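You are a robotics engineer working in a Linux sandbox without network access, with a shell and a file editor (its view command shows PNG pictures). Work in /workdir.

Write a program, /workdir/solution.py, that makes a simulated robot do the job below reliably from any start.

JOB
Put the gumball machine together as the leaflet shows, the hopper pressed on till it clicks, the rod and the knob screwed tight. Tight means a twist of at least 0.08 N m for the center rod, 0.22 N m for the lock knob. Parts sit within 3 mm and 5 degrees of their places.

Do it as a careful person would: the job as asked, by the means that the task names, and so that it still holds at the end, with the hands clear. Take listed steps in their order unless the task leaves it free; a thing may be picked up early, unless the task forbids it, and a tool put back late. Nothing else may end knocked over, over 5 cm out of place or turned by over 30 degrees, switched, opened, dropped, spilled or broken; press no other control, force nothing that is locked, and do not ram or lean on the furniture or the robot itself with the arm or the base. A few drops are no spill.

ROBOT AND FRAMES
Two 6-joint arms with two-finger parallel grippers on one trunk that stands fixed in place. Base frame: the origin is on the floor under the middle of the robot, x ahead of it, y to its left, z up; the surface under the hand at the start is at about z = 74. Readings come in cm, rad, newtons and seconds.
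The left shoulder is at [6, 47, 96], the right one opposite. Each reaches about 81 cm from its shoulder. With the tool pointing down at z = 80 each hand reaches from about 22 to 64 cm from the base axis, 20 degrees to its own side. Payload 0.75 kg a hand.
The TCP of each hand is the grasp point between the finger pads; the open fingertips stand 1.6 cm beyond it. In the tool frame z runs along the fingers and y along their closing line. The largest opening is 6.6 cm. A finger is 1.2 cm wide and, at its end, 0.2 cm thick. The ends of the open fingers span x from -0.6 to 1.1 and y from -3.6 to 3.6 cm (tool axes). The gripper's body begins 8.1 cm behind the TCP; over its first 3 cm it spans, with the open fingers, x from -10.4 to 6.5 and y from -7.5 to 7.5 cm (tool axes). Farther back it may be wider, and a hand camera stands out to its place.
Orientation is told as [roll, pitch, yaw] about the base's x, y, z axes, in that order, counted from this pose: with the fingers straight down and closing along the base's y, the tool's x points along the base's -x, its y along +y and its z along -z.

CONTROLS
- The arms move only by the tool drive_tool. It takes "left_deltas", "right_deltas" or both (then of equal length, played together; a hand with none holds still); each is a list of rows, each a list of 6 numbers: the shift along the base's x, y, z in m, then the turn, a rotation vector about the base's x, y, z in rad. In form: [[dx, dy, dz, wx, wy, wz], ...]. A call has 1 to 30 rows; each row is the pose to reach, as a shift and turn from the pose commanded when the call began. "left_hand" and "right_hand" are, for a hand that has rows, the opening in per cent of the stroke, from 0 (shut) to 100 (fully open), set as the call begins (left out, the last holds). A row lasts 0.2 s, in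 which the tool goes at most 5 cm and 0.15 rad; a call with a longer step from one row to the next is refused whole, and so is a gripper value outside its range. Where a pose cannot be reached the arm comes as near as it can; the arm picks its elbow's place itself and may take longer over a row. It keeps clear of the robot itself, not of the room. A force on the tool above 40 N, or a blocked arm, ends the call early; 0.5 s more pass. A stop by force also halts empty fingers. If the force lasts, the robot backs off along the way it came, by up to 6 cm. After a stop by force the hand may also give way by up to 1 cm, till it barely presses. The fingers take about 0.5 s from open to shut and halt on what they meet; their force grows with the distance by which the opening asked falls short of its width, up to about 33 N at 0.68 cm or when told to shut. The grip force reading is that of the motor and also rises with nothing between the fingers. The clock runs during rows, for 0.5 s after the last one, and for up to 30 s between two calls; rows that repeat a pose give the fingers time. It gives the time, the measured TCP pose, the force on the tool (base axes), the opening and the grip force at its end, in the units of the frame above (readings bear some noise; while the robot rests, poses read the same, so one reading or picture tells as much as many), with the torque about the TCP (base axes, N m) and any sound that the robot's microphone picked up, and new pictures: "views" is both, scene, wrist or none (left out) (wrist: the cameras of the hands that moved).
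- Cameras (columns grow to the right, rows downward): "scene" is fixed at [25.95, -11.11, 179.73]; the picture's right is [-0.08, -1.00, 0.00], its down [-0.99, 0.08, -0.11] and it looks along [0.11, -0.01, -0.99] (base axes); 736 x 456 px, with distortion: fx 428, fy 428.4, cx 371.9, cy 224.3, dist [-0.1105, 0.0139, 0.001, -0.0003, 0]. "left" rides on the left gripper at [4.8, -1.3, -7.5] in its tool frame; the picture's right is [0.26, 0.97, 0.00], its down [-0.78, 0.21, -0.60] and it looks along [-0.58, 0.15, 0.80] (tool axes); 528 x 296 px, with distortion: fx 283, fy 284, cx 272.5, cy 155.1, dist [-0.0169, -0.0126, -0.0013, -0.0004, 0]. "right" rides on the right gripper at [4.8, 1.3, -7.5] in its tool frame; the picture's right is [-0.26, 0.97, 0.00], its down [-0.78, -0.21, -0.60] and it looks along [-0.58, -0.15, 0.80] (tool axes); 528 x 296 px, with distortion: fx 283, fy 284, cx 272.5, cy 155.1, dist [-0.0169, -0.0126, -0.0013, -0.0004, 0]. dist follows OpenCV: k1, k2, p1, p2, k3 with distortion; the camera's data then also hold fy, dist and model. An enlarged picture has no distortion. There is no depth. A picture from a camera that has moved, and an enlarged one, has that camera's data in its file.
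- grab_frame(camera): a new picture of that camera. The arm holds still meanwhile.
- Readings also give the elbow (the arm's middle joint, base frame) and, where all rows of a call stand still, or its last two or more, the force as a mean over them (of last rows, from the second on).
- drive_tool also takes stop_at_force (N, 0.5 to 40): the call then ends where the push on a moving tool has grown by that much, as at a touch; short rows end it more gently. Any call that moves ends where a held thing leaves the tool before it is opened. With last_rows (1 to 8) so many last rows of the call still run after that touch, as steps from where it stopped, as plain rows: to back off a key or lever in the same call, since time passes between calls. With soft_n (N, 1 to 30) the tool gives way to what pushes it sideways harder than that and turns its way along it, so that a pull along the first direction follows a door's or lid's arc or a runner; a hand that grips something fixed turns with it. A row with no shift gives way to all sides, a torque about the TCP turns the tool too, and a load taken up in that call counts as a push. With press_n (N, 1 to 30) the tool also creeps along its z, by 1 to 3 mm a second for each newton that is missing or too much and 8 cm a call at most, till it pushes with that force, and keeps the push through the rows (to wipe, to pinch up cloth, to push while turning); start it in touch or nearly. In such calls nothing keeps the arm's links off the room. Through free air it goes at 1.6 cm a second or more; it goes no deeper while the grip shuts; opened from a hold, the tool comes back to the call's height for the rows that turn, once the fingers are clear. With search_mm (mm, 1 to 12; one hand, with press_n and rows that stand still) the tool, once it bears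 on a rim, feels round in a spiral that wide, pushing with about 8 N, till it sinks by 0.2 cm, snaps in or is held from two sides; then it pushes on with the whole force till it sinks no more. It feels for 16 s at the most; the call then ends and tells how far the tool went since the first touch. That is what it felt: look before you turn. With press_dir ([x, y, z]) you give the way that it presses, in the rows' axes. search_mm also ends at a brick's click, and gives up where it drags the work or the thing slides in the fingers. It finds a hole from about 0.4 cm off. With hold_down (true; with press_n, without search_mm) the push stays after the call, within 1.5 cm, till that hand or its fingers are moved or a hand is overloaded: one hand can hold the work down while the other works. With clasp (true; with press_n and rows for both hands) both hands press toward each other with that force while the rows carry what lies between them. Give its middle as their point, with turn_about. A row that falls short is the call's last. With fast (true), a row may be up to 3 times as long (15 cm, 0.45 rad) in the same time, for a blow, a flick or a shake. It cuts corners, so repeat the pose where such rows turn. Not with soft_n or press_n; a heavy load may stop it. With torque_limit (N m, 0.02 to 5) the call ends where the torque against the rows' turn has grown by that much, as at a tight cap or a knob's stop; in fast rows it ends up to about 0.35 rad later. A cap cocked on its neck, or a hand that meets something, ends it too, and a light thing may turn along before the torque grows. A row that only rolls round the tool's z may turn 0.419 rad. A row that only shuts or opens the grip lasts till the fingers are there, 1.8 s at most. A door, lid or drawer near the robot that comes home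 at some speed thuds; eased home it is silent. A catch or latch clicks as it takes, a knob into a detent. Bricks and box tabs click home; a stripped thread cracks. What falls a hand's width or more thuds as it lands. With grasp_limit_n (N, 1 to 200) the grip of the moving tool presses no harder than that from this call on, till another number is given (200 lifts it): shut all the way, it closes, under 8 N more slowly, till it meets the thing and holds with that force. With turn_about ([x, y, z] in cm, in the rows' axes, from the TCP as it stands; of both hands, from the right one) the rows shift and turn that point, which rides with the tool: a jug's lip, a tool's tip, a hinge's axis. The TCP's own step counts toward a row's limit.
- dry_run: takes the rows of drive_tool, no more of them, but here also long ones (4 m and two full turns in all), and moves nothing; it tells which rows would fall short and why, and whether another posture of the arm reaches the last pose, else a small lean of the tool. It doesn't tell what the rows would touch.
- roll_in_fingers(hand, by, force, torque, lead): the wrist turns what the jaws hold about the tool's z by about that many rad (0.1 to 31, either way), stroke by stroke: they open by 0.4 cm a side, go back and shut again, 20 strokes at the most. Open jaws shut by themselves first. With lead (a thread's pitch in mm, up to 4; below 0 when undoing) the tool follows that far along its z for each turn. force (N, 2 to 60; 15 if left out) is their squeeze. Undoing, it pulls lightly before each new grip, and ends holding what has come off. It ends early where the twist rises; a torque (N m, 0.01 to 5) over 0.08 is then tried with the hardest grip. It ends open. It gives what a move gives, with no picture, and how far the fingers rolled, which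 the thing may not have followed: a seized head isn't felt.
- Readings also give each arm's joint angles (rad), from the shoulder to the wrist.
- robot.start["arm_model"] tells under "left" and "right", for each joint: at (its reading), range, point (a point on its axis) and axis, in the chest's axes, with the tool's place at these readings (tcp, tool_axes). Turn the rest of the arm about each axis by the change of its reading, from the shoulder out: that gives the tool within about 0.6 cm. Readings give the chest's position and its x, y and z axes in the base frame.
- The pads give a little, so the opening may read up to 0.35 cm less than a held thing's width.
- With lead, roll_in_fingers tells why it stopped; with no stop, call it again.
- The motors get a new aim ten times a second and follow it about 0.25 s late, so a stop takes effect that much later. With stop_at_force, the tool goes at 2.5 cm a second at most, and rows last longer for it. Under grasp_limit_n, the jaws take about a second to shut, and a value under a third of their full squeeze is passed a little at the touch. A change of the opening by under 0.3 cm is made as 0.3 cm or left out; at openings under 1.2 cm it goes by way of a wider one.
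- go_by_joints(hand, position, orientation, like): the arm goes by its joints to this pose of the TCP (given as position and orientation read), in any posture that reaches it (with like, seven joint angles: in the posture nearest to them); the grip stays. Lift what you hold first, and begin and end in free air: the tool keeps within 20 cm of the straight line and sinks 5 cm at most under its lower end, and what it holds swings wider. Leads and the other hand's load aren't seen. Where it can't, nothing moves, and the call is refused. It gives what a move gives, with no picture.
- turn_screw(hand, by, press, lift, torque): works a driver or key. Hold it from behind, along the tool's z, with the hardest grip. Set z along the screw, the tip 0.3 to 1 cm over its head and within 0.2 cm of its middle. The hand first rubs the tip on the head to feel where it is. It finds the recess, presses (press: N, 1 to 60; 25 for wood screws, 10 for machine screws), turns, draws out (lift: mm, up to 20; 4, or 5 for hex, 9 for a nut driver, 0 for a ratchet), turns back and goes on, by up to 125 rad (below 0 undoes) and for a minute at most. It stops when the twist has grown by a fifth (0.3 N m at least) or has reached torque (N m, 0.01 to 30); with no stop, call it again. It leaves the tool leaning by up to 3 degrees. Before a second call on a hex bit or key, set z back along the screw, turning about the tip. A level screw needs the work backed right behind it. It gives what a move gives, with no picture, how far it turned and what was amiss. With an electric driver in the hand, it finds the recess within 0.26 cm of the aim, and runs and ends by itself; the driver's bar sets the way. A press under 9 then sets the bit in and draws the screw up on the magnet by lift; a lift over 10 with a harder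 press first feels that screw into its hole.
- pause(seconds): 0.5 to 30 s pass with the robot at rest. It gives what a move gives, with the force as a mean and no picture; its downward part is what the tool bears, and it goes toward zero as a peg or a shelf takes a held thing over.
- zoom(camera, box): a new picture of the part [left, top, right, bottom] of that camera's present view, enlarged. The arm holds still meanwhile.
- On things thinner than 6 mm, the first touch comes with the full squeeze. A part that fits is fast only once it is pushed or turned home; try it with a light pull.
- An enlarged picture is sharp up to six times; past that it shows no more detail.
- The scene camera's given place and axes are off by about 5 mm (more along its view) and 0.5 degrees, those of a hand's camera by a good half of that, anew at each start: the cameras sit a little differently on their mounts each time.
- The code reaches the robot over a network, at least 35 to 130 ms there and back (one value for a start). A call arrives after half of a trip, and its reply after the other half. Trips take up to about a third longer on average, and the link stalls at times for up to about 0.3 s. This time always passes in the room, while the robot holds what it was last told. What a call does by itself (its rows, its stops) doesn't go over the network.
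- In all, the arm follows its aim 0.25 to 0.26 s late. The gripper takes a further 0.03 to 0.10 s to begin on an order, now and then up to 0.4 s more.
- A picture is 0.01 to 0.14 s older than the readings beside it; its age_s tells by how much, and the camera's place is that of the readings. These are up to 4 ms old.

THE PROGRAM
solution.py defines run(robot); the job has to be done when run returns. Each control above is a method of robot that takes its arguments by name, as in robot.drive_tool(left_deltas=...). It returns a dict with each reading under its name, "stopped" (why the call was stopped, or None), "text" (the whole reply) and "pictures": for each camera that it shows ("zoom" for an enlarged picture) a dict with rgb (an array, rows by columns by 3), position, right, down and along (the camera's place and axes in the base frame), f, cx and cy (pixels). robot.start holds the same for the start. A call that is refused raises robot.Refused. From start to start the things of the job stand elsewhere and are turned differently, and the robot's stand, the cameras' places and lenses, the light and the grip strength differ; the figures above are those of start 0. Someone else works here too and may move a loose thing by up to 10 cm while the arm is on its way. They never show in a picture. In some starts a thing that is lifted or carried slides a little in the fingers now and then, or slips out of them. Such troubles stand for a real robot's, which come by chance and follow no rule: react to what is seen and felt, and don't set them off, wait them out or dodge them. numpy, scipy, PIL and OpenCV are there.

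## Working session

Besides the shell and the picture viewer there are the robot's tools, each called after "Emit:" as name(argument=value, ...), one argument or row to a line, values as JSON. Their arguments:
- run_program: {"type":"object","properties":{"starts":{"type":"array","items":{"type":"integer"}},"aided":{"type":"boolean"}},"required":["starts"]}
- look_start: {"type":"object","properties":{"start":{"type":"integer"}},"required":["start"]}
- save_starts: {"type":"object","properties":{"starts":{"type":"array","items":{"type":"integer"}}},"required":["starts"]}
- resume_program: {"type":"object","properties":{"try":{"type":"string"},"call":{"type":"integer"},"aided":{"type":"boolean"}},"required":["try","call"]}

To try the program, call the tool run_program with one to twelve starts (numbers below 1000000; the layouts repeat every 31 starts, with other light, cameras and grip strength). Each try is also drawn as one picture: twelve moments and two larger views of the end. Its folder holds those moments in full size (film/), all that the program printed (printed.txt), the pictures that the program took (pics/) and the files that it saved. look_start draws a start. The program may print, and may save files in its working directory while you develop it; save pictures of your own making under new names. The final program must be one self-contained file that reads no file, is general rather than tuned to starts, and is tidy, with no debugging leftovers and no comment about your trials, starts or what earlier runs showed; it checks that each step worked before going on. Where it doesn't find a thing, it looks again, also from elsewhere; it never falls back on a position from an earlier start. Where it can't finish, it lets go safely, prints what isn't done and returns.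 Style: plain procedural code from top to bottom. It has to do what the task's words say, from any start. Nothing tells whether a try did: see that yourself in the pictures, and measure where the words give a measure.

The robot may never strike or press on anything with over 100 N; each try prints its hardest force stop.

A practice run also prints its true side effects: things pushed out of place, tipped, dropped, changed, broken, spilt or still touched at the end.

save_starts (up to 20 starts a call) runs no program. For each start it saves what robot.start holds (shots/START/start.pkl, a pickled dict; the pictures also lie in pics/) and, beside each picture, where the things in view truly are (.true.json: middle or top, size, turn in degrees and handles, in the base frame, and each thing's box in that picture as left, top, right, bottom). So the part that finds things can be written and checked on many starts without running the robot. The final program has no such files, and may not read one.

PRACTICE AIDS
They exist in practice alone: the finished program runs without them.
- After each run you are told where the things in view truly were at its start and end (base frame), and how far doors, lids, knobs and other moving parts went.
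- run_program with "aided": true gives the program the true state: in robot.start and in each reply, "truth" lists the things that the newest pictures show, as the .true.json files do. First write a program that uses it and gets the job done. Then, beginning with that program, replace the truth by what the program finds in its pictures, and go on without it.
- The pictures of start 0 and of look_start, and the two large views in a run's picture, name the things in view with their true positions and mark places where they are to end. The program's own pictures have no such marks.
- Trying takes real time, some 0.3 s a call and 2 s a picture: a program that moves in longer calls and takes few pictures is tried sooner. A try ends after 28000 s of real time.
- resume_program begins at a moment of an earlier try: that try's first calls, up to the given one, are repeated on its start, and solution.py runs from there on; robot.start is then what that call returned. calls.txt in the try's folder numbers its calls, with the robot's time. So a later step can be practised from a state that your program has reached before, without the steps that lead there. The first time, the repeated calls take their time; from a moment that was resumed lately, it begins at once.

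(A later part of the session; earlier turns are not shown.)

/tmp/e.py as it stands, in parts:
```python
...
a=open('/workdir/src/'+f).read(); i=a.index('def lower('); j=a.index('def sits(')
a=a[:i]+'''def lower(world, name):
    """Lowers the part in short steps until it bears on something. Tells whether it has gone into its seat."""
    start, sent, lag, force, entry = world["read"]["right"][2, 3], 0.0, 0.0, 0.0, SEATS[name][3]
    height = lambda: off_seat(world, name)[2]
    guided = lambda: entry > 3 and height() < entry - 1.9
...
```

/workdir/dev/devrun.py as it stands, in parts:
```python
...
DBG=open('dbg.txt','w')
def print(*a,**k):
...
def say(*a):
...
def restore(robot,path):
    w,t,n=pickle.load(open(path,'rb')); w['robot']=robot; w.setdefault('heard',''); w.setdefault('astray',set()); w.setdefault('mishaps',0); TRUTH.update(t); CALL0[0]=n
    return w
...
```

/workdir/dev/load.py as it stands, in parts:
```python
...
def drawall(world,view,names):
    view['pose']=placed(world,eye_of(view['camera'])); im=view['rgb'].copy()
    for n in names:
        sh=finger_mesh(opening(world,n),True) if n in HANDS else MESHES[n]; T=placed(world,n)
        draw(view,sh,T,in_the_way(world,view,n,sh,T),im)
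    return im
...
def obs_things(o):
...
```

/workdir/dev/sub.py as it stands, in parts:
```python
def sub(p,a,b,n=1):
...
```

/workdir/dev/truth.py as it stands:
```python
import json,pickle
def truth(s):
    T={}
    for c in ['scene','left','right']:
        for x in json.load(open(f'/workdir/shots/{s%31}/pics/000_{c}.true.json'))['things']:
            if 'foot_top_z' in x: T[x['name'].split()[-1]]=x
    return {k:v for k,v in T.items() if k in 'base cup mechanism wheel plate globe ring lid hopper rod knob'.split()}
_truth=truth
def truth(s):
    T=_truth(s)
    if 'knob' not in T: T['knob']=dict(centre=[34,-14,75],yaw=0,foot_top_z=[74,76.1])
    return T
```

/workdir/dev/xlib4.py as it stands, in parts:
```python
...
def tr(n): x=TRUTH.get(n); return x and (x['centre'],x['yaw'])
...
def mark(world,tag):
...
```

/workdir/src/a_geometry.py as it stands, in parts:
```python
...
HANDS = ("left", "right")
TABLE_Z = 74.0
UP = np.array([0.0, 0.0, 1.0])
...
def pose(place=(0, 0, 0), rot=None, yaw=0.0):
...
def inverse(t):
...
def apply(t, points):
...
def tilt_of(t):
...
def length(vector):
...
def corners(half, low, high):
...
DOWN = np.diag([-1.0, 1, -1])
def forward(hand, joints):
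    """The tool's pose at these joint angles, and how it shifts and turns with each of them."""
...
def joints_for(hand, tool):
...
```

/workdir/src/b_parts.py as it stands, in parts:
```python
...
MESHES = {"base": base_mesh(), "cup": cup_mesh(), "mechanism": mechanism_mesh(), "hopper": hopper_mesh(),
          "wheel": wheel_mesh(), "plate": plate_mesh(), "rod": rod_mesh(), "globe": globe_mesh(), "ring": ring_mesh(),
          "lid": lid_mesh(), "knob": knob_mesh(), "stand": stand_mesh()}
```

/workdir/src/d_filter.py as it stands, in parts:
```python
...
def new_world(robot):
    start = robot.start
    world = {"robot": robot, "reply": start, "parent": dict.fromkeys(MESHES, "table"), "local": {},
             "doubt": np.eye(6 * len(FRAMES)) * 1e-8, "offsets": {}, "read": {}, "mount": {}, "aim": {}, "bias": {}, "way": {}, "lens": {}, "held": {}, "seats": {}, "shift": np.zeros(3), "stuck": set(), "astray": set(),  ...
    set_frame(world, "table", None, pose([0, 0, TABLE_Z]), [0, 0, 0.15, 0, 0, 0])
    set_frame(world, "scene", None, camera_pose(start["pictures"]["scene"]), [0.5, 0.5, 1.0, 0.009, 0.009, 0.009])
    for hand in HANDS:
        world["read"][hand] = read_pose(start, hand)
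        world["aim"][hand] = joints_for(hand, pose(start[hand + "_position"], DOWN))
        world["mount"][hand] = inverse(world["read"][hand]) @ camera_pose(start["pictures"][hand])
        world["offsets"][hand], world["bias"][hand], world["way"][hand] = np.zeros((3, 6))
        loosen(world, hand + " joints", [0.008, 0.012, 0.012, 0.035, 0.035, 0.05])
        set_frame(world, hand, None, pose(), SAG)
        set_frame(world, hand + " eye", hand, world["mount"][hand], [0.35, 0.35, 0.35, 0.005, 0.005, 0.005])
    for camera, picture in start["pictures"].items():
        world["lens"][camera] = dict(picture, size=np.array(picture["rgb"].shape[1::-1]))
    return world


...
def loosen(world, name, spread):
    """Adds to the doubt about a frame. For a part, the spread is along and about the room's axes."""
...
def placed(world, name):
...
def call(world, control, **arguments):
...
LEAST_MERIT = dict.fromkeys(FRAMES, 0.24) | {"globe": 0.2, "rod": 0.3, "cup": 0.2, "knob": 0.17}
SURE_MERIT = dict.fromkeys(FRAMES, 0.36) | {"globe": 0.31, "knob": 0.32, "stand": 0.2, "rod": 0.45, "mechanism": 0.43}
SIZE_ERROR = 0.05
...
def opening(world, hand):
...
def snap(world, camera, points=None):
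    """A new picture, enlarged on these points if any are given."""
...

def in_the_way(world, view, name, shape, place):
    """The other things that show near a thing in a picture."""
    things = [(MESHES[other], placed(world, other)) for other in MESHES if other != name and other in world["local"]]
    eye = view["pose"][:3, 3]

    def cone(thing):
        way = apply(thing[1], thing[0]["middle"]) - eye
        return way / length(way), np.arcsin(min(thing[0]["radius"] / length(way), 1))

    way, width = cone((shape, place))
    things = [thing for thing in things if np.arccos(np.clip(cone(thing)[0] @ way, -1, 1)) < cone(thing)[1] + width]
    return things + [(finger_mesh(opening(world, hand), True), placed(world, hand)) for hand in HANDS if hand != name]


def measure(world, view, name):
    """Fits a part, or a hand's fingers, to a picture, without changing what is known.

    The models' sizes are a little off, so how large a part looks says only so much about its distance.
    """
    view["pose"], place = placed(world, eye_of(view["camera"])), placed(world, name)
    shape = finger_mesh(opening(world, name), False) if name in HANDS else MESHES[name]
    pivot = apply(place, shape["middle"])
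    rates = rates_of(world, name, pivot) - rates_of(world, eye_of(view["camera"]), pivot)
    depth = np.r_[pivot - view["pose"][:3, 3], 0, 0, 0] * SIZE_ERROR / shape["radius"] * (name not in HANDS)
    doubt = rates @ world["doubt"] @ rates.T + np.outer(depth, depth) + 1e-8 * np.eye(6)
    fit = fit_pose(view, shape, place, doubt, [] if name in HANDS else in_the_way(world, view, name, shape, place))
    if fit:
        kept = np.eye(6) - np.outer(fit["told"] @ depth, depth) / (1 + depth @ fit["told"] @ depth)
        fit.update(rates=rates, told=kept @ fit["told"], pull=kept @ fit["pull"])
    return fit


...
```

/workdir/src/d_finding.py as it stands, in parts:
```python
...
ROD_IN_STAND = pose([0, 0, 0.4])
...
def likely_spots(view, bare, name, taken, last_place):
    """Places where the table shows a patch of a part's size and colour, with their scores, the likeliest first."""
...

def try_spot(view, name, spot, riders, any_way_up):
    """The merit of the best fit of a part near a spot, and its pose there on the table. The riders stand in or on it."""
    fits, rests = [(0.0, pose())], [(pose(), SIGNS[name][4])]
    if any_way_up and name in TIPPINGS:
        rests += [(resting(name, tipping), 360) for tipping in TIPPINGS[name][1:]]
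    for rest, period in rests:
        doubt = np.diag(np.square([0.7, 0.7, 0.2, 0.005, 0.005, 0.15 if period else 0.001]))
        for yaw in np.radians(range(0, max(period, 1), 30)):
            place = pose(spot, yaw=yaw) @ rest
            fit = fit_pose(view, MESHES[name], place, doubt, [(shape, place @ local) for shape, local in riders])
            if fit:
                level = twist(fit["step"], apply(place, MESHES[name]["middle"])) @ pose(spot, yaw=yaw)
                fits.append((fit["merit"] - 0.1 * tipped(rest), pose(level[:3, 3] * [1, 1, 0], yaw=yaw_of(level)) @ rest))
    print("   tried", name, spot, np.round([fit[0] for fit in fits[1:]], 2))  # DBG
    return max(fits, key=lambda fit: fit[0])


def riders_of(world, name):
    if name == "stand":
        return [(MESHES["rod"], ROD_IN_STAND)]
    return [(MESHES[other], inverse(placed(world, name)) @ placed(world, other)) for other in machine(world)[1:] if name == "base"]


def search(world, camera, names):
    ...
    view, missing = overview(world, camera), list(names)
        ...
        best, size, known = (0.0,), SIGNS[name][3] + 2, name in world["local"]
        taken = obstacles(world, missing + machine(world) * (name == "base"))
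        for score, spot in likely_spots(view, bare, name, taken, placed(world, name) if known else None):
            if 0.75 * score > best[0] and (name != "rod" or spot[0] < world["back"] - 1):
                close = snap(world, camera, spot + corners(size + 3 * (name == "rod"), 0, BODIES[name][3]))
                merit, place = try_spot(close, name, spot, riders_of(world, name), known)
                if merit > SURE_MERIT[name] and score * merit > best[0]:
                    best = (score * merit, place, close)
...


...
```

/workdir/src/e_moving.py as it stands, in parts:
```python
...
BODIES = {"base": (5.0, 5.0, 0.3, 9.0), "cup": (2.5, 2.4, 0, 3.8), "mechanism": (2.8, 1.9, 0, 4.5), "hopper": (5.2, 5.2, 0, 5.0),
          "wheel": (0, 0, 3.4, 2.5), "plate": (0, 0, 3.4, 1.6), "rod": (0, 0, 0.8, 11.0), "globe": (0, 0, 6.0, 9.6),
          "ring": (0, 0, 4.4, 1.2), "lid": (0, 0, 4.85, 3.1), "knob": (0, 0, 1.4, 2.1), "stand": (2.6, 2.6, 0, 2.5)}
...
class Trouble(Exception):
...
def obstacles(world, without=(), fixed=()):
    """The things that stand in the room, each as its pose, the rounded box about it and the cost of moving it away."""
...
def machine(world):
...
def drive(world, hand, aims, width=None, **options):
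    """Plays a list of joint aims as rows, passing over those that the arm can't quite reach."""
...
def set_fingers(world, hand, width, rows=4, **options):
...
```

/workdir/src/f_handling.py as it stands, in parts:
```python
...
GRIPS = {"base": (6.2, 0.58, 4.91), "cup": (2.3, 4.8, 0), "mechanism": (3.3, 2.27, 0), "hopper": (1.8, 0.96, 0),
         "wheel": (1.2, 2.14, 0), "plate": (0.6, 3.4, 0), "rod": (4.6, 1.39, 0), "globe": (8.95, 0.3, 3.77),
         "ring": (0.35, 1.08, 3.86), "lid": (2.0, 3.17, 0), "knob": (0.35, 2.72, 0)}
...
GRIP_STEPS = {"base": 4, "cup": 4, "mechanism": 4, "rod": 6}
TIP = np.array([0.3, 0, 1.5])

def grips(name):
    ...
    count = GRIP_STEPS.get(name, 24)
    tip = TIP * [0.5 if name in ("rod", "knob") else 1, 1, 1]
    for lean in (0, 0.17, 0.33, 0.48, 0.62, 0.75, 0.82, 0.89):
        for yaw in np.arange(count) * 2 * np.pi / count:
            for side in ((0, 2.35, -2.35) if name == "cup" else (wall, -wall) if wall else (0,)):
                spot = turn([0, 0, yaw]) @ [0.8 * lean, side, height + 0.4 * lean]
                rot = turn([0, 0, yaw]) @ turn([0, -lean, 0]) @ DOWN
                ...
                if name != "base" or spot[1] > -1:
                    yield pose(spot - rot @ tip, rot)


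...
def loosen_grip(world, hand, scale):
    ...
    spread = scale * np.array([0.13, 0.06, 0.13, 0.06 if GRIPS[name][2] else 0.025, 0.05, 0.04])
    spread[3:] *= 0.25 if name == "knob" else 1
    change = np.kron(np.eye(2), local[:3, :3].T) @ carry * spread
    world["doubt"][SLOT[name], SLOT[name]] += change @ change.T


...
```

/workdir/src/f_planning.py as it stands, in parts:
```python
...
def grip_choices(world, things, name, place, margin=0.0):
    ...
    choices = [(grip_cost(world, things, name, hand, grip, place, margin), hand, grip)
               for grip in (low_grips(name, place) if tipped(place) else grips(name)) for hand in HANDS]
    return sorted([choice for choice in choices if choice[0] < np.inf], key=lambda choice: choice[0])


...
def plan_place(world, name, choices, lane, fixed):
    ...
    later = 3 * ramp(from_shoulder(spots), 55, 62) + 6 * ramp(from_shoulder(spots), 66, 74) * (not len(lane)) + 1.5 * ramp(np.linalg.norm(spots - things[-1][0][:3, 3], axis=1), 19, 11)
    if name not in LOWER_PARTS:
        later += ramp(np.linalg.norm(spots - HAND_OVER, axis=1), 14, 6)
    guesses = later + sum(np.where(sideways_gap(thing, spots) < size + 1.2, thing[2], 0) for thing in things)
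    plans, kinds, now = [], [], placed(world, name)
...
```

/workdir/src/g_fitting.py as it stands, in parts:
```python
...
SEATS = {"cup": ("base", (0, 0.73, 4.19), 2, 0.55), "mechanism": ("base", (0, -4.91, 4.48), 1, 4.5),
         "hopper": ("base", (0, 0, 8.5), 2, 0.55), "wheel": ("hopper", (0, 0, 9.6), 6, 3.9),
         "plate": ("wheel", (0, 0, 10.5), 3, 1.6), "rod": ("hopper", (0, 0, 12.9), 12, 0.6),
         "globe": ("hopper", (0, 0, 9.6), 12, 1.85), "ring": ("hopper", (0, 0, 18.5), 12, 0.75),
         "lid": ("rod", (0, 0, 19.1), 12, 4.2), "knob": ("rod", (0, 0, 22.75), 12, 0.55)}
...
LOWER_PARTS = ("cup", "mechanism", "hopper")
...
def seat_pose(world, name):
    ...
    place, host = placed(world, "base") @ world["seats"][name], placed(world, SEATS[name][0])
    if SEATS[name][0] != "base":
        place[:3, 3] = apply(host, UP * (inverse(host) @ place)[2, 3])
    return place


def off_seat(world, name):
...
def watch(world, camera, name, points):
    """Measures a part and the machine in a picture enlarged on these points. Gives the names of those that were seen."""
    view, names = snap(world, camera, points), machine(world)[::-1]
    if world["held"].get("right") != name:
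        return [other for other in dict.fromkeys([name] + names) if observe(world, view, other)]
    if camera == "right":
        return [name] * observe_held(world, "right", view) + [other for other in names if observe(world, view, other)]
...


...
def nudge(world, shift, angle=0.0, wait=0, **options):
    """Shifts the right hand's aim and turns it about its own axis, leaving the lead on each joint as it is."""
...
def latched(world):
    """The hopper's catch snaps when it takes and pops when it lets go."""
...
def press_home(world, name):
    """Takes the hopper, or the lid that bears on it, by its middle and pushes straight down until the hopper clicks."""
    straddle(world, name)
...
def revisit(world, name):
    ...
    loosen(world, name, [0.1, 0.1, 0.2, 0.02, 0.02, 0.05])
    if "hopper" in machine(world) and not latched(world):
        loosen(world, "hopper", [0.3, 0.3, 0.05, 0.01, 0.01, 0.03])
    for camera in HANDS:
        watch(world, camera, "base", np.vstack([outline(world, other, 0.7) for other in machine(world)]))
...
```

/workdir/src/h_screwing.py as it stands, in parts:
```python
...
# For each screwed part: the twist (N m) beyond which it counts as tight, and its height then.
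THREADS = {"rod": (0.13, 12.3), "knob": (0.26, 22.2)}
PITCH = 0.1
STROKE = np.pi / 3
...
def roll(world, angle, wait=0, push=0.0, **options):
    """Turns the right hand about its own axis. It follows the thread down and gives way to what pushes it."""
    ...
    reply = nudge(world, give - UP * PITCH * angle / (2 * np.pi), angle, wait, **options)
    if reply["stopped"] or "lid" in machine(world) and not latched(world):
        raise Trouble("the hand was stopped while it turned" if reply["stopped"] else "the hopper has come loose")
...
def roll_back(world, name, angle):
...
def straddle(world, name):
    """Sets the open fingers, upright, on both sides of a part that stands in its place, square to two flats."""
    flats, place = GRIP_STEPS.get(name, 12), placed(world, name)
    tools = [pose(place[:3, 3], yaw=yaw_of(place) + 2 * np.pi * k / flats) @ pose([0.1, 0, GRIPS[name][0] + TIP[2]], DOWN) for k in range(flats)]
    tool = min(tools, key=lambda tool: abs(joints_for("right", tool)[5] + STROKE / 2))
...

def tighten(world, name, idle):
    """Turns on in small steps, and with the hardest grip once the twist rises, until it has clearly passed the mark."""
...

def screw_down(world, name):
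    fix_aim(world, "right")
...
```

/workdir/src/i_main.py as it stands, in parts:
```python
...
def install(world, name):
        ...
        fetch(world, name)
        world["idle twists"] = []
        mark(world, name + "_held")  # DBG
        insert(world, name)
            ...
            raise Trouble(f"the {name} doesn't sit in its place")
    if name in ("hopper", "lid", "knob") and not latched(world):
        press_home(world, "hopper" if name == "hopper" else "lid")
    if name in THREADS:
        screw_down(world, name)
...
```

View /tmp/a.png

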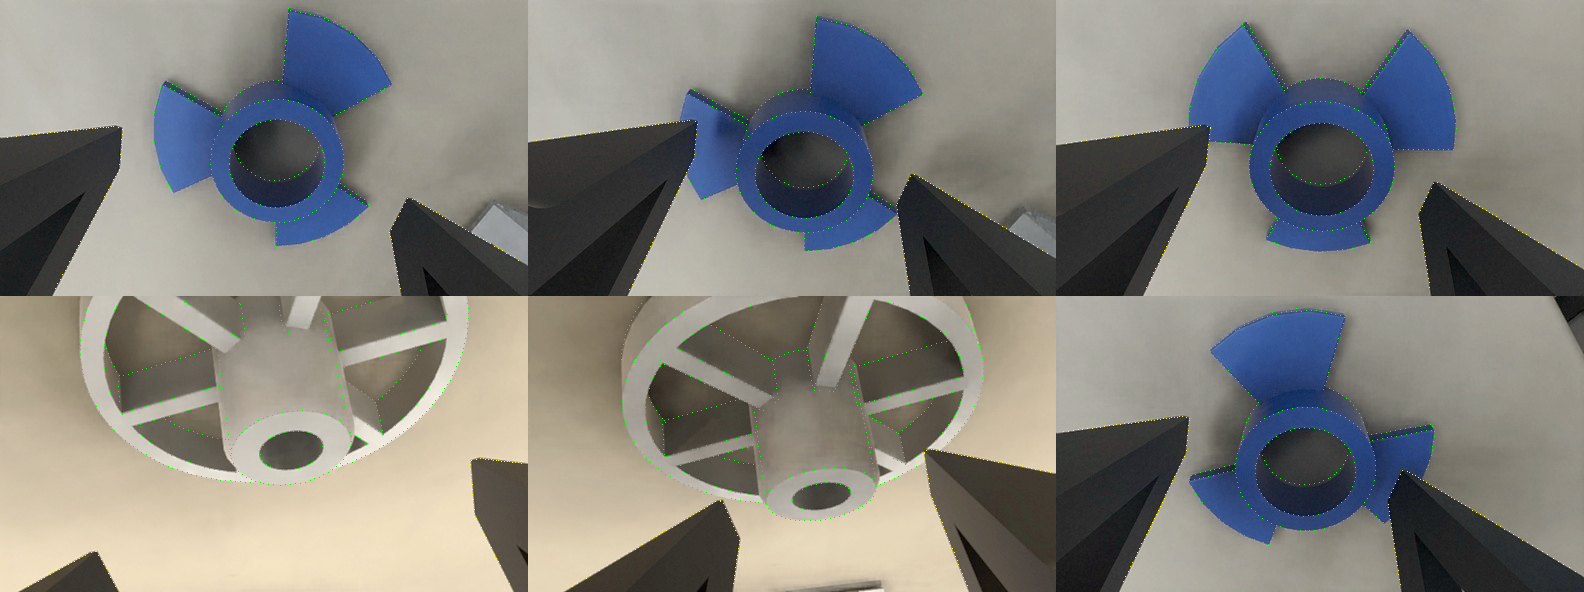

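```bash
cd /workdir; cat > dev/gr1.py <<'E'
from load import *
R=[]
for d in sorted(glob.glob('/workdir/runs/060_*')+glob.glob('/workdir/runs/048_*')):
    O=pickle.load(open(d+'/log.pkl','rb'))['obs']; held={}
    for o in O:
        n=o['name']
        if n not in('wheel','plate','lid','hopper','knob','rod') or o['fit'] is None: continue
        p=o['parent'][n]
        if p in HANDS and not held.get(n) and o['view']['camera']==p:
            sh,T,A,_=obs_things(o); H=inverse(o['frames'][p])
            def x(T):
                L=H@T; a=L[:3,3]; u=L[:3,2]; return (a+u*(1.0-a[2])/u[2])[0]
            R.append((n,p,round(np.degrees(tilt_of(H@T@pose(rot=DOWN)))),x(T),x(A),o['width'][p],d[-10:]))
        held[n]=p in HANDS
pickle.dump(R,open('/tmp/gr.pkl','wb'))
for n in ('wheel','plate','hopper','lid','knob'):
    print(n,' '.join('%s%d:%.2f>%.2f/%.2f'%(r[1][0],r[2],r[3],r[4],r[5]) for r in sorted(R,key=lambda r:(r[2]//8,r[3])) if r[0]==n))
E
dev/py dev/gr1.py
```

```text
wheel r0:0.27>0.10/2.18 r0:0.31>0.44/2.18 r0:0.31>0.45/2.10 r0:0.33>0.27/2.10 r0:0.35>0.64/2.04 l0:0.38>0.44/2.18 l0:0.39>0.40/2.11 l0:0.41>0.48/2.10 r0:0.42>0.72/2.07 l0:0.43>0.45/2.18 r0:0.44>0.51/2.07 r0:0.46>0.57/2.07 r0:0.49>0.56/2.10 r10:0.34>0.32/2.20 r19:0.40>1.09/2.04 r19:0.49>0.38/2.10 r19:0.54>1.50/1.94 r28:0.55>0.60/2.09 r28:0.57>0.65/2.10 r28:0.62>0.87/2.07 r28:0.72>0.83/2.10 r36:0.63>0.70/2.06 r36:0.65>0.63/2.18 r36:0.67>1.23/2.05 r43:0.63>1.05/2.05 r43:0.68>0.67/2.11 l43:0.69>1.02/2.06 r47:0.75>0.73/2.09 r43:0.80>0.75/2.18 r47:0.90>0.97/2.18 l51:0.68>0.83/2.08
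plate r0:0.21>0.07/3.29 r0:0.31>0.15/3.20 l0:0.33>0.34/3.20 r0:0.33>0.43/3.20 r0:0.33>0.54/3.28 l0:0.36>0.59/3.27 r0:0.39>1.24/3.11 r0:0.40>0.55/3.28 r0:0.40>0.29/3.28 r0:0.45>0.46/3.28 r0:0.45>0.86/3.26 l0:0.45>0.39/3.27 r0:0.46>0.36/3.19 r0:0.46>1.25/3.09 r0:0.47>0.52/3.20 r0:0.48>0.40/3.28 r0:0.49>0.30/3.20 l0:0.50>0.67/3.19 r1:0.82>1.20/3.17 r10:0.30>1.22/3.17 l10:0.38>0.18/3.28 r10:0.47>0.59/3.20 r19:0.44>0.44/3.28 l19:0.51>1.29/3.18 l19:0.55>0.95/3.25 l19:0.56>1.44/3.14 l19:0.63>0.85/3.28 l20:0.64>1.14/3.20 l27:0.28>0.82/3.20 l28:0.47>1.27/3.17 l28:0.55>0.35/3.20 r28:0.56>0.67/3.28 l36:0.54>1.58/3.04 l36:0.57>1.19/3.22 r36:0.63>0.89/3.28 r36:0.70>0.68/3.20 r47:0.81>0.92/3.26 r47:0.83>0.91/3.26
hopper r0:0.20>0.28/0.94 r0:0.22>0.25/0.93 r0:0.22>0.24/0.90 r0:0.24>0.27/0.91 l0:0.29>0.28/0.94 r0:0.30>0.33/0.94 l0:0.30>0.33/0.92 r0:0.31>0.30/0.92 r0:0.32>0.32/0.92 r0:0.36>0.37/0.92 r0:0.38>0.23/0.94 l0:0.39>0.36/0.92 l0:0.42>0.27/0.92 l0:0.43>0.39/0.94 r0:0.50>0.49/0.92 l10:0.25>0.25/0.94 r10:0.29>0.30/0.90 l10:0.33>0.37/0.92 l10:0.37>0.41/0.92 r10:0.42>0.38/0.92 r19:0.30>0.43/0.94 r19:0.36>0.34/0.95 r19:0.44>0.42/0.92 r19:0.45>0.41/0.91 l19:0.73>0.95/0.90 r28:0.44>0.42/0.94 r28:0.64>0.69/0.93 r28:0.69>0.73/0.92 r28:0.74>0.88/0.93 r35:0.57>0.67/0.94 r36:0.62>0.69/0.93 r36:0.63>0.76/0.93 r43:0.61>0.78/0.92
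lid r0:0.23>0.22/3.08 r0:0.25>0.27/3.10 r0:0.26>0.31/3.08 r0:0.26>0.23/3.09 r0:0.27>0.29/3.12 r0:0.27>0.30/3.09 r0:0.27>0.31/3.11 r0:0.27>0.28/3.08 r0:0.28>0.32/3.11 r0:0.29>0.32/3.08 r0:0.29>0.36/3.08 r0:0.30>0.37/3.10 r0:0.33>0.31/3.10 r0:0.35>0.37/3.08 r0:0.36>0.38/3.09 r0:0.36>0.43/3.11 r0:0.38>0.37/3.08 r0:0.42>0.32/3.11 r19:0.49>0.37/3.09 r19:0.53>0.80/3.09 r19:0.58>1.00/3.06 r19:0.67>0.42/3.09
knob r0:-0.02>0.04/2.69 r0:0.08>0.01/2.62 r0:0.08>0.08/2.70 r0:0.12>0.07/2.71 r0:0.13>0.21/2.65 r0:0.17>0.03/2.71 r0:0.18>0.08/2.69 r0:0.19>0.18/2.69 r0:0.22>0.26/2.70 r0:0.22>0.06/2.65 r0:0.27>0.15/2.64 r0:0.29>0.15/2.70 r0:0.31>0.20/2.70 r0:0.32>0.22/2.63 r0:0.32>0.14/2.62 r0:0.34>0.13/2.70 r0:0.34>0.33/2.63 r10:0.24>0.14/2.67 l10:0.25>0.19/2.70 r10:0.30>0.18/2.66 r10:0.38>0.34/2.63 r19:0.29>0.08/2.70 r19:0.32>0.13/2.63 l19:0.36>0.21/2.66 r19:0.37>0.40/2.70 r27:0.29>0.13/2.69 r28:0.36>0.24/2.63 l28:0.45>0.28/2.66 r36:0.37>0.42/2.65 r35:0.41>0.28/2.66 l36:0.58>0.58/2.70
```

```bash
cd /workdir; cp -r src /tmp/src_bak2; for s in 10 12 14 17 18; do dev/lg.sh 060_start$s 150 | awk '/inspected rod/{f=1} /fetch globe|relay globe/{f=0} f' | awk '/^    [0-9]+ .*\) \(/{gsub(/[(),\[\]]/,""); printf "%s:%s(%s) ", $1,$2,$10; next}' | tail -c 330; echo; done
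dev/py - <<'E'
from sub import sub
# pads
sub('f_handling.py','TIP = np.array([0.3, 0, 1.5])','TIP = np.array([0.1, 0, 1.5])')
sub('f_handling.py','''    tip = TIP * [0.5 if name in ("rod", "knob") else 1, 1, 1]\n''','')
sub('f_handling.py','height + 0.4 * lean]','height + 0.6 * lean]')
sub('f_handling.py','yield pose(spot - rot @ tip, rot)','yield pose(spot - rot @ TIP, rot)')
sub('h_screwing.py','pose([0.1, 0, GRIPS[name][0] + TIP[2]], DOWN)','pose(UP * GRIPS[name][0] - DOWN @ TIP, DOWN)')
# rod slides
sub('f_handling.py','''    spread[3:] *= 0.25 if name == "knob" else 1
''','''    spread[3:] *= 0.25 if name == "knob" else 1
    spread[2] *= 2.5 if name == "rod" else 1
''')
# search
sub('d_filter.py','''def in_the_way(world, view, name, shape, place):
    """The other things that show near a thing in a picture."""
    things = [(MESHES[other], placed(world, other)) for other in MESHES if other != name and other in world["local"]]
''','''def in_the_way(world, view, without, shape, place):
    """The other things that show near a thing in a picture."""
    things = [(MESHES[name], placed(world, name)) for name in MESHES if name not in without and name in world["local"]]
''')
sub('d_filter.py','''for hand in HANDS if hand != name]''','''for hand in HANDS]''')
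sub('d_filter.py','in_the_way(world, view, name, shape, place))','in_the_way(world, view, [name], shape, place))')
sub('d_filter.py','{"globe": 0.31, "knob": 0.32, "stand": 0.2, "rod": 0.45, "mechanism": 0.43}','{"globe": 0.38, "knob": 0.32, "stand": 0.45, "rod": 0.45, "mechanism": 0.43}')
sub('d_filter.py','"mishaps": 0,','"mishaps": 0, "back": np.inf,')
sub('d_finding.py','''def try_spot(view, name, spot, riders, any_way_up):
    """The merit of the best fit of a part near a spot, and its pose there on the table. The riders stand in or on it."""
''','''def try_spot(view, name, spot, others, riders, any_way_up):
    """The merit of the best fit of a part near a spot, and its pose there on the table. The riders go along with it."""
''')
sub('d_finding.py','doubt, [(shape, place @ local) for shape, local in riders])','doubt, others + [(shape, place @ local) for shape, local in riders])')
sub('d_finding.py','''def riders_of(world, name):
    if name == "stand":
        return [(MESHES["rod"], ROD_IN_STAND)]
    return [(MESHES[other], inverse(placed(world, name)) @ placed(world, other)) for other in machine(world)[1:] if name == "base"]
''','''def try_stand(view, spot, others):
    """The stand shows little of itself, so it is told by the rod that stands in it."""
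    merit, place = try_spot(view, "rod", apply(ROD_IN_STAND, spot), others, [(MESHES["stand"], inverse(ROD_IN_STAND))], False)
    return merit, try_spot(view, "stand", place[:3, 3] + UP * TABLE_Z, others, [(MESHES["rod"], ROD_IN_STAND)], False)[1]
''')
sub('d_finding.py','''        taken = obstacles(world, missing + machine(world) * (name == "base"))
        for score, spot in likely_spots(view, bare, name, taken, placed(world, name) if known else None):
            if 0.75 * score > best[0] and (name != "rod" or spot[0] < world["back"] - 1):
                close = snap(world, camera, spot + corners(size + 3 * (name == "rod"), 0, BODIES[name][3]))
                merit, place = try_spot(close, name, spot, riders_of(world, name), known)
''','''        aboard = machine(world)[1:] * (name == "base")
        riders = [(MESHES[other], inverse(placed(world, name)) @ placed(world, other)) for other in aboard]
        for score, spot in likely_spots(view, bare, name, obstacles(world, missing + aboard), placed(world, name) if known else None):
            if 0.75 * score > best[0] and spot[0] < world["back"]:
                close = snap(world, camera, spot + corners(size + 3 * (name == "rod"), 0, BODIES["rod" if name == "stand" else name][3]))
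                others = in_the_way(world, close, missing + aboard, MESHES[name], pose(spot))
                merit, place = try_stand(close, spot, others) if name == "stand" else try_spot(close, name, spot, others, riders, known)
''')
# a hopper that has come loose
sub('g_fitting.py','''    if SEATS[name][0] != "base":
        place[:3, 3] = apply(host, UP * (inverse(host) @ place)[2, 3])
''','''    if name not in LOWER_PARTS:
        place[:3, 3] = apply(host, UP * ((inverse(host) @ place)[2, 3] + off_seat(world, "hopper")[2]))
''')
sub('g_fitting.py','''    view, names = snap(world, camera, points), machine(world)[::-1]
''','''    view, names = snap(world, camera, points), machine(world)[::-1]
    if "hopper" in names and not latched(world):
        loosen(world, "hopper", [0.2, 0.2, 0.1, 0.01, 0.01, 0.03])
''')
sub('g_fitting.py','''    if "hopper" in machine(world) and not latched(world):
        loosen(world, "hopper", [0.3, 0.3, 0.05, 0.01, 0.01, 0.03])
''','')
sub('g_fitting.py','Takes the hopper, or the lid that bears on it,','Takes the hopper, or a part that bears on it,')
sub('i_main.py','''    if name in ("hopper", "lid", "knob") and not latched(world):
        press_home(world, "hopper" if name == "hopper" else "lid")
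''','''    if name not in ("cup", "mechanism", "globe", "ring") and not latched(world):
        press_home(world, "lid" if name == "knob" else name)
''')
sub('h_screwing.py','''    if reply["stopped"] or "lid" in machine(world) and not latched(world):''','''    if reply["stopped"] or not latched(world):''')
E
sed -i 's/in_the_way(world,view,n,sh,T)/in_the_way(world,view,[n],sh,T)/' dev/load.py; grep -n "in_the_way\|riders_of\|try_spot" dev/*.py | cut -c1-120
```

```text
20:0.0(40.0) 40:0.02(19.0) 60:0.02(-1.0) 20:0.01(-20.0) 40:0.01(-40.0) 60:-0.01(-60.0) 20:0.02(-81.0) 40:0.02(-101.0) 60:0.0(-121.0) 20:0.0(-141.0) 40:0.01(-160.0) 60:0.02(180.0) 20:-0.01(160.0) 40:-0.01(139.0) 60:0.055(120.0) 5:0.095(116.0) 10:0.115(111.0) 15:0.11(106.0) 20:0.29(104.0) 25:0.335(104.0) 
20:-0.02(35.0) 40:-0.02(15.0) 60:-0.01(-5.0) 20:-0.01(-25.0) 40:-0.03(-45.0) 60:0.02(-65.0) 20:-0.03(-86.0) 40:-0.04(-105.0) 60:0.01(-125.0) 20:0.02(-145.0) 40:0.0(-165.0) 60:0.035(175.0) 20:0.02(155.0) 40:0.045(135.0) 60:0.155(118.0) 5:0.16(114.0) 10:0.315(114.0) 
20:0.0(-76.0) 40:-0.02(-96.0) 60:-0.04(-116.0) 20:-0.01(-135.0) 40:0.03(-155.0) 60:0.01(-175.0) 20:0.02(165.0) 40:0.01(145.0) 60:-0.03(125.0) 20:-0.04(105.0) 40:-0.02(85.0) 60:0.01(65.0) 20:0.0(45.0) 40:0.025(26.0) 60:0.11(7.0) 5:0.315(4.0) 10:0.295(4.0) 
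20:0.02(-38.0) 40:-0.01(-58.0) 60:-0.02(-78.0) 20:0.0(-98.0) 40:-0.02(-118.0) 60:-0.01(-138.0) 20:0.01(-158.0) 40:-0.02(-178.0) 60:-0.02(162.0) 20:-0.02(142.0) 40:-0.01(122.0) 60:0.02(102.0) 20:-0.03(82.0) 40:-0.02(62.0) 60:0.07(43.0) 5:0.045(38.0) 10:0.11(34.0) 15:0.12(29.0) 20:0.28(26.0) 25:0.32(26.0) 
41.0) 40:0.01(-161.0) 60:0.0(179.0) 20:0.02(159.0) 40:0.06(139.0) 45:0.01(134.0) 50:-0.01(129.0) 55:-0.01(124.0) 60:0.01(119.0) 5:0.015(113.0) 10:0.02(109.0) 15:-0.01(104.0) 20:0.01(99.0) 25:0.01(94.0) 30:0.01(89.0) 35:0.02(84.0) 40:0.04(79.0) 45:0.055(74.0) 50:0.105(69.0) 55:0.13(65.0) 60:0.14(60.0) 5:0.295(58.0) 10:0.31(58.0) 
dev/load.py:16:        draw(view,sh,T,in_the_way(world,view,[n],sh,T),im)
```

```bash
cd /workdir; dev/py - <<'E'
import re
s=open('src/h_screwing.py').read()
a=s.index('def tighten('); b=s.index('def screw_down(')
s=s[:a]+'''def seated(world):
    return max(world["twists"]) > 0.05


def tight(world, name):
    return np.mean(sorted(world["twists"])[-3:]) > THREADS[name][0]


def note_twist(world, twist_now, idle):
    if twist_now - idle > 0.03:
        twist_now = (twist_now + call(world, "pause", seconds=0.5)["right_moment"][2]) / 2
    world["twists"].append(twist_now - idle)
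    print("   ", 0, round(twist_now - idle, 3), world["reply"]["right_mean force"], opening(world, "right"), tr("knob" if "knob" in machine(world) else "rod"), tr("base"))  # DBG


def shut_on(world, name, force):
    set_fingers(world, "right", 0, 5, grasp_limit_n=force)
    if abs(opening(world, "right") - GRIPS[name][1]) > 0.3:
        raise Trouble(f"the {name} didn't come between the fingers")
    return opening(world, "right")


def find_flats(world, name):
    """Feels round a part for where it is narrowest, and leaves the open fingers square to these flats."""
    side, widths = 2 * np.pi / FLATS[name], []
    for _ in range(6):
        widths.append(shut_on(world, name, 7))
        roll_back(world, name, side / 6)
    flats = np.angle(-np.exp(-2j * np.pi * np.arange(6) / 6) @ widths) / FLATS[name]
    print("    flats", widths, round(np.degrees(flats)))  # DBG
    nudge(world, np.zeros(3), flats - 0.02)


def light_stroke(world, name, idle):
    """Turns a part on with a light grip, and no farther than to where it begins to bear."""
    shut_on(world, name, 14)
    for _ in range(3):
        if not seated(world):
            note_twist(world, roll(world, STROKE / 3), idle)


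def firm_stroke(world, name, idle):
    """Turns a part on by one of its sides, in small steps and with the hardest grip, bearing down on it."""
    find_flats(world, name)
    shut_on(world, name, 7)
    roll(world, 0.0, width=0, grasp_limit_n=14)
    for _ in range(72 // FLATS[name]):
        if not tight(world, name):
            note_twist(world, roll(world, 2 * np.pi / 72, push=6.0, width=0, grasp_limit_n=200), idle)


def tighten(world, name, idle):
    """Goes on stroke by stroke, each at the same height on the part, until the twist has clearly passed the mark."""
    height = lambda: forward("right", world["aim"]["right"])[0][2, 3]
    level = height()
    for _ in range(20):
        if tight(world, name):
            return
        if seated(world):
            firm_stroke(world, name, idle)
        else:
            light_stroke(world, name, idle)
            level -= PITCH * STROKE / (2 * np.pi)
        nudge(world, UP * max(level - height(), 0))
        roll_back(world, name, 0 if seated(world) else STROKE)
    raise Trouble(f"the {name} doesn't get tight")


'''+s[b:]
s=s.replace('{"rod": (0.13, 12.3), "knob": (0.26, 22.2)}','{"rod": (0.17, 12.3), "knob": (0.27, 22.2)}\nFLATS = {"rod": 6, "knob": 12}')
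s=s.replace('GRIP_STEPS.get(name, 12), placed','FLATS.get(name, 12), placed')
open('src/h_screwing.py','w').write(s)
from sub import sub
sub('i_main.py','''        world["idle twists"] = []
''','''        world["idle twists"], world["twists"] = [], [0.0] * 3
''')
sub('d_filter.py','"idle twists": []}','"idle twists": [], "twists": [0.0] * 3}')
E
sed -i "s/w.setdefault('mishaps',0);/w.setdefault('mishaps',0); w.setdefault('twists',[0.]*3);/" dev/devrun.py
cat dev/x19.py | head -30; grep -h "CHECKPOINT knob_run" runs/060_start{10,12,23,24,27}/dbg.txt
cat > dev/x20.py <<'E'
import glob
def q6(world): return joints_for("right",world["read"]["right"])[5]
def hyst(world,tag):
    for sign in (-1,1):
        out=[]
        for k in range(12):
            a=world["aim"]["right"]+[0,0,0,0,0,sign*0.002]
            r=drive(world,"right",[a]*4); m=[r["right_moment"][2]]+[call(world,"pause",seconds=.5)["right_moment"][2] for _ in range(2)]
            out.append((1000*(world["aim"]["right"][5]-A0[0]),1000*(q6(world)-A0[0]),1000*np.mean(m)))
        print(tag,sign); print(np.array(out).T.round(1))
A0=[0]
def main(robot):
    c=robot.start['clock']
    for f in glob.glob('/workdir/runs/060_start*/cp_knob_run.pkl'):
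        w=pickle.load(open(f,'rb'))[0]
        if abs(w['reply']['clock']-c)<3 and length(np.array(w['reply']['right_position'])-robot.start['right_position'])<.3: break
    else: raise Exception('no cp')
    world=restore(robot,f); idle=np.median(world['idle twists']); print('idle',idle)
    nudge(world,np.zeros(3),.05); A0[0]=world["aim"]["right"][5]; hyst(world,'free'); nudge(world,np.zeros(3),-.05)
    fs=firm_stroke
    def firm(world,name,idle):
        fs(world,name,idle)
        if tight(world,name): A0[0]=world["aim"]["right"][5]; hyst(world,'loaded')
    globals()['firm_stroke']=firm
    tighten(world,'knob',idle); say(world['heard'][-20:])
E
dev/mk.sh dev/xlib4.py dev/x20.py
```

```text
import glob
def find_cp(robot,pats):
    s=robot.start
    for pat in pats:
        for p in glob.glob(pat):
            w=pickle.load(open(p,'rb'))[0]
            if np.allclose(w['reply']['right_position'],s['right_position'],atol=.2) and abs(w['reply']['clock']-s['clock'])<3: return p
def main(robot):
    p=find_cp(robot,['/workdir/runs/048_start7/cp_*.pkl','/workdir/runs/048_start13/cp_*.pkl','/workdir/runs/048_start30/cp_*.pkl'])
    say(p); world=restore(robot,p)
    name=re.search(r'cp_([a-z]+)',p)[1]
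    if p.endswith('_held.pkl'):
        # drop it on purpose so that it lands tipped
        P=world['taken from']; spot=P[:3,3]*[1,1,0]+[0,0,74]
        tip={'mechanism':[-.9,0,0],'cup':[0,1.0,0],'rod':[0,.5,0],'knob':[0,.9,0]}[name]
        if name=='rod': spot=np.array([36.,2,74])
        T=pose(spot+UP*2.2,P[:3,:3]@turn(tip))
        if name in('rod','knob'): T=pose(spot+UP*2,turn([0,0,heading('right',spot)+.8])@turn([0,-tip[1],0])@turn([0,0,-yaw_of(inverse(world['local'][name])@pose(rot=DOWN))]))
        try: glide(world,'right',[tool_for(world,'right',T)]) if name!='rod' else travel(world,'right',tool_for(world,'right',T)); set_fingers(world,'right',FULL_OPENING,6)
        except Trouble as e: say(e)
        world['held'].clear(); hang(world,name,'table')
        glide(world,'right',[raised(placed(world,'right'),12)])
    world['astray'].add(name)
    try:
        todo=[name]; assemble(world,todo); say('done')
    except Trouble as e: say('T',e)
    clear_hands(world)
CHECKPOINT knob_run 1027
CHECKPOINT knob_run2 1142
CHECKPOINT knob_run 1028
CHECKPOINT knob_run2 1168
CHECKPOINT knob_run 1155
CHECKPOINT knob_run2 1288
CHECKPOINT knob_run 1015
CHECKPOINT knob_run2 1112
CHECKPOINT knob_run3 1156
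CHECKPOINT knob_run 1070
CHECKPOINT knob_run2 1203
```

```bash
cd /workdir; ls; ls dev | head -100; wc -l src/*; cat dev/x20.py
```

```text
dev
pics
runs
shots
solution.py
src
start0
P.json
an3.py
an3b.py
an3c.py
an4.py
an4b.py
an5.py
cal.py
cl.py
colstat.py
cp_a.pkl
cp_c.pkl
cp_e.pkl
cp_f.pkl
cp_g.pkl
cp_jlid.pkl
cp_jring.pkl
devrun.py
ds.py
e1.py
e2.py
e3.py
e4.py
e5.py
e6.py
fd.py
fingfit.py
fingfit2.py
fingfit3.py
gr1.py
kin.py
lg.sh
lib0.py
load.py
mk.sh
mont.py
ms.py
pics.py
plansim.py
planview.py
plot.py
ps.sh
py
q1.py
q2.py
q3.py
q4.py
refit.py
refit2.py
sh.py
shapefit.py
shapes.py
st1.py
stiff.py
sub.py
t1.py
t2.py
t3.py
tipsim.py
truth.py
vis.py
x1.py
x10.py
x11.py
x12.py
x13.py
x14.py
x15.py
x16.py
x17.py
x18.py
x19.py
x2.py
x20.py
x3.py
x4.py
x5.py
x6.py
x7.py
x8.py
x9.py
xfull.py
xlib.py
xlib2.py
xlib3.py
xlib4.py
   176 src/a_geometry.py
    89 src/b_parts.py
   224 src/c_pictures.py
   202 src/d_filter.py
   200 src/d_finding.py
   269 src/e_moving.py
   184 src/f_handling.py
   253 src/f_planning.py
   239 src/g_fitting.py
   125 src/h_screwing.py
    63 src/i_main.py
  2024 total
import glob
def q6(world): return joints_for("right",world["read"]["right"])[5]
def hyst(world,tag):
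    for sign in (-1,1):
        out=[]
        for k in range(12):
            a=world["aim"]["right"]+[0,0,0,0,0,sign*0.002]
            r=drive(world,"right",[a]*4); m=[r["right_moment"][2]]+[call(world,"pause",seconds=.5)["right_moment"][2] for _ in range(2)]
            out.append((1000*(world["aim"]["right"][5]-A0[0]),1000*(q6(world)-A0[0]),1000*np.mean(m)))
        print(tag,sign); print(np.array(out).T.round(1))
A0=[0]
def main(robot):
    c=robot.start['clock']
    for f in glob.glob('/workdir/runs/060_start*/cp_knob_run.pkl'):
        w=pickle.load(open(f,'rb'))[0]
        if abs(w['reply']['clock']-c)<3 and length(np.array(w['reply']['right_position'])-robot.start['right_position'])<.3: break
    else: raise Exception('no cp')
    world=restore(robot,f); idle=np.median(world['idle twists']); print('idle',idle)
    nudge(world,np.zeros(3),.05); A0[0]=world["aim"]["right"][5]; hyst(world,'free'); nudge(world,np.zeros(3),-.05)
    fs=firm_stroke
    def firm(world,name,idle):
        fs(world,name,idle)
        if tight(world,name): A0[0]=world["aim"]["right"][5]; hyst(world,'loaded')
    globals()['firm_stroke']=firm
    tighten(world,'knob',idle); say(world['heard'][-20:])
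```

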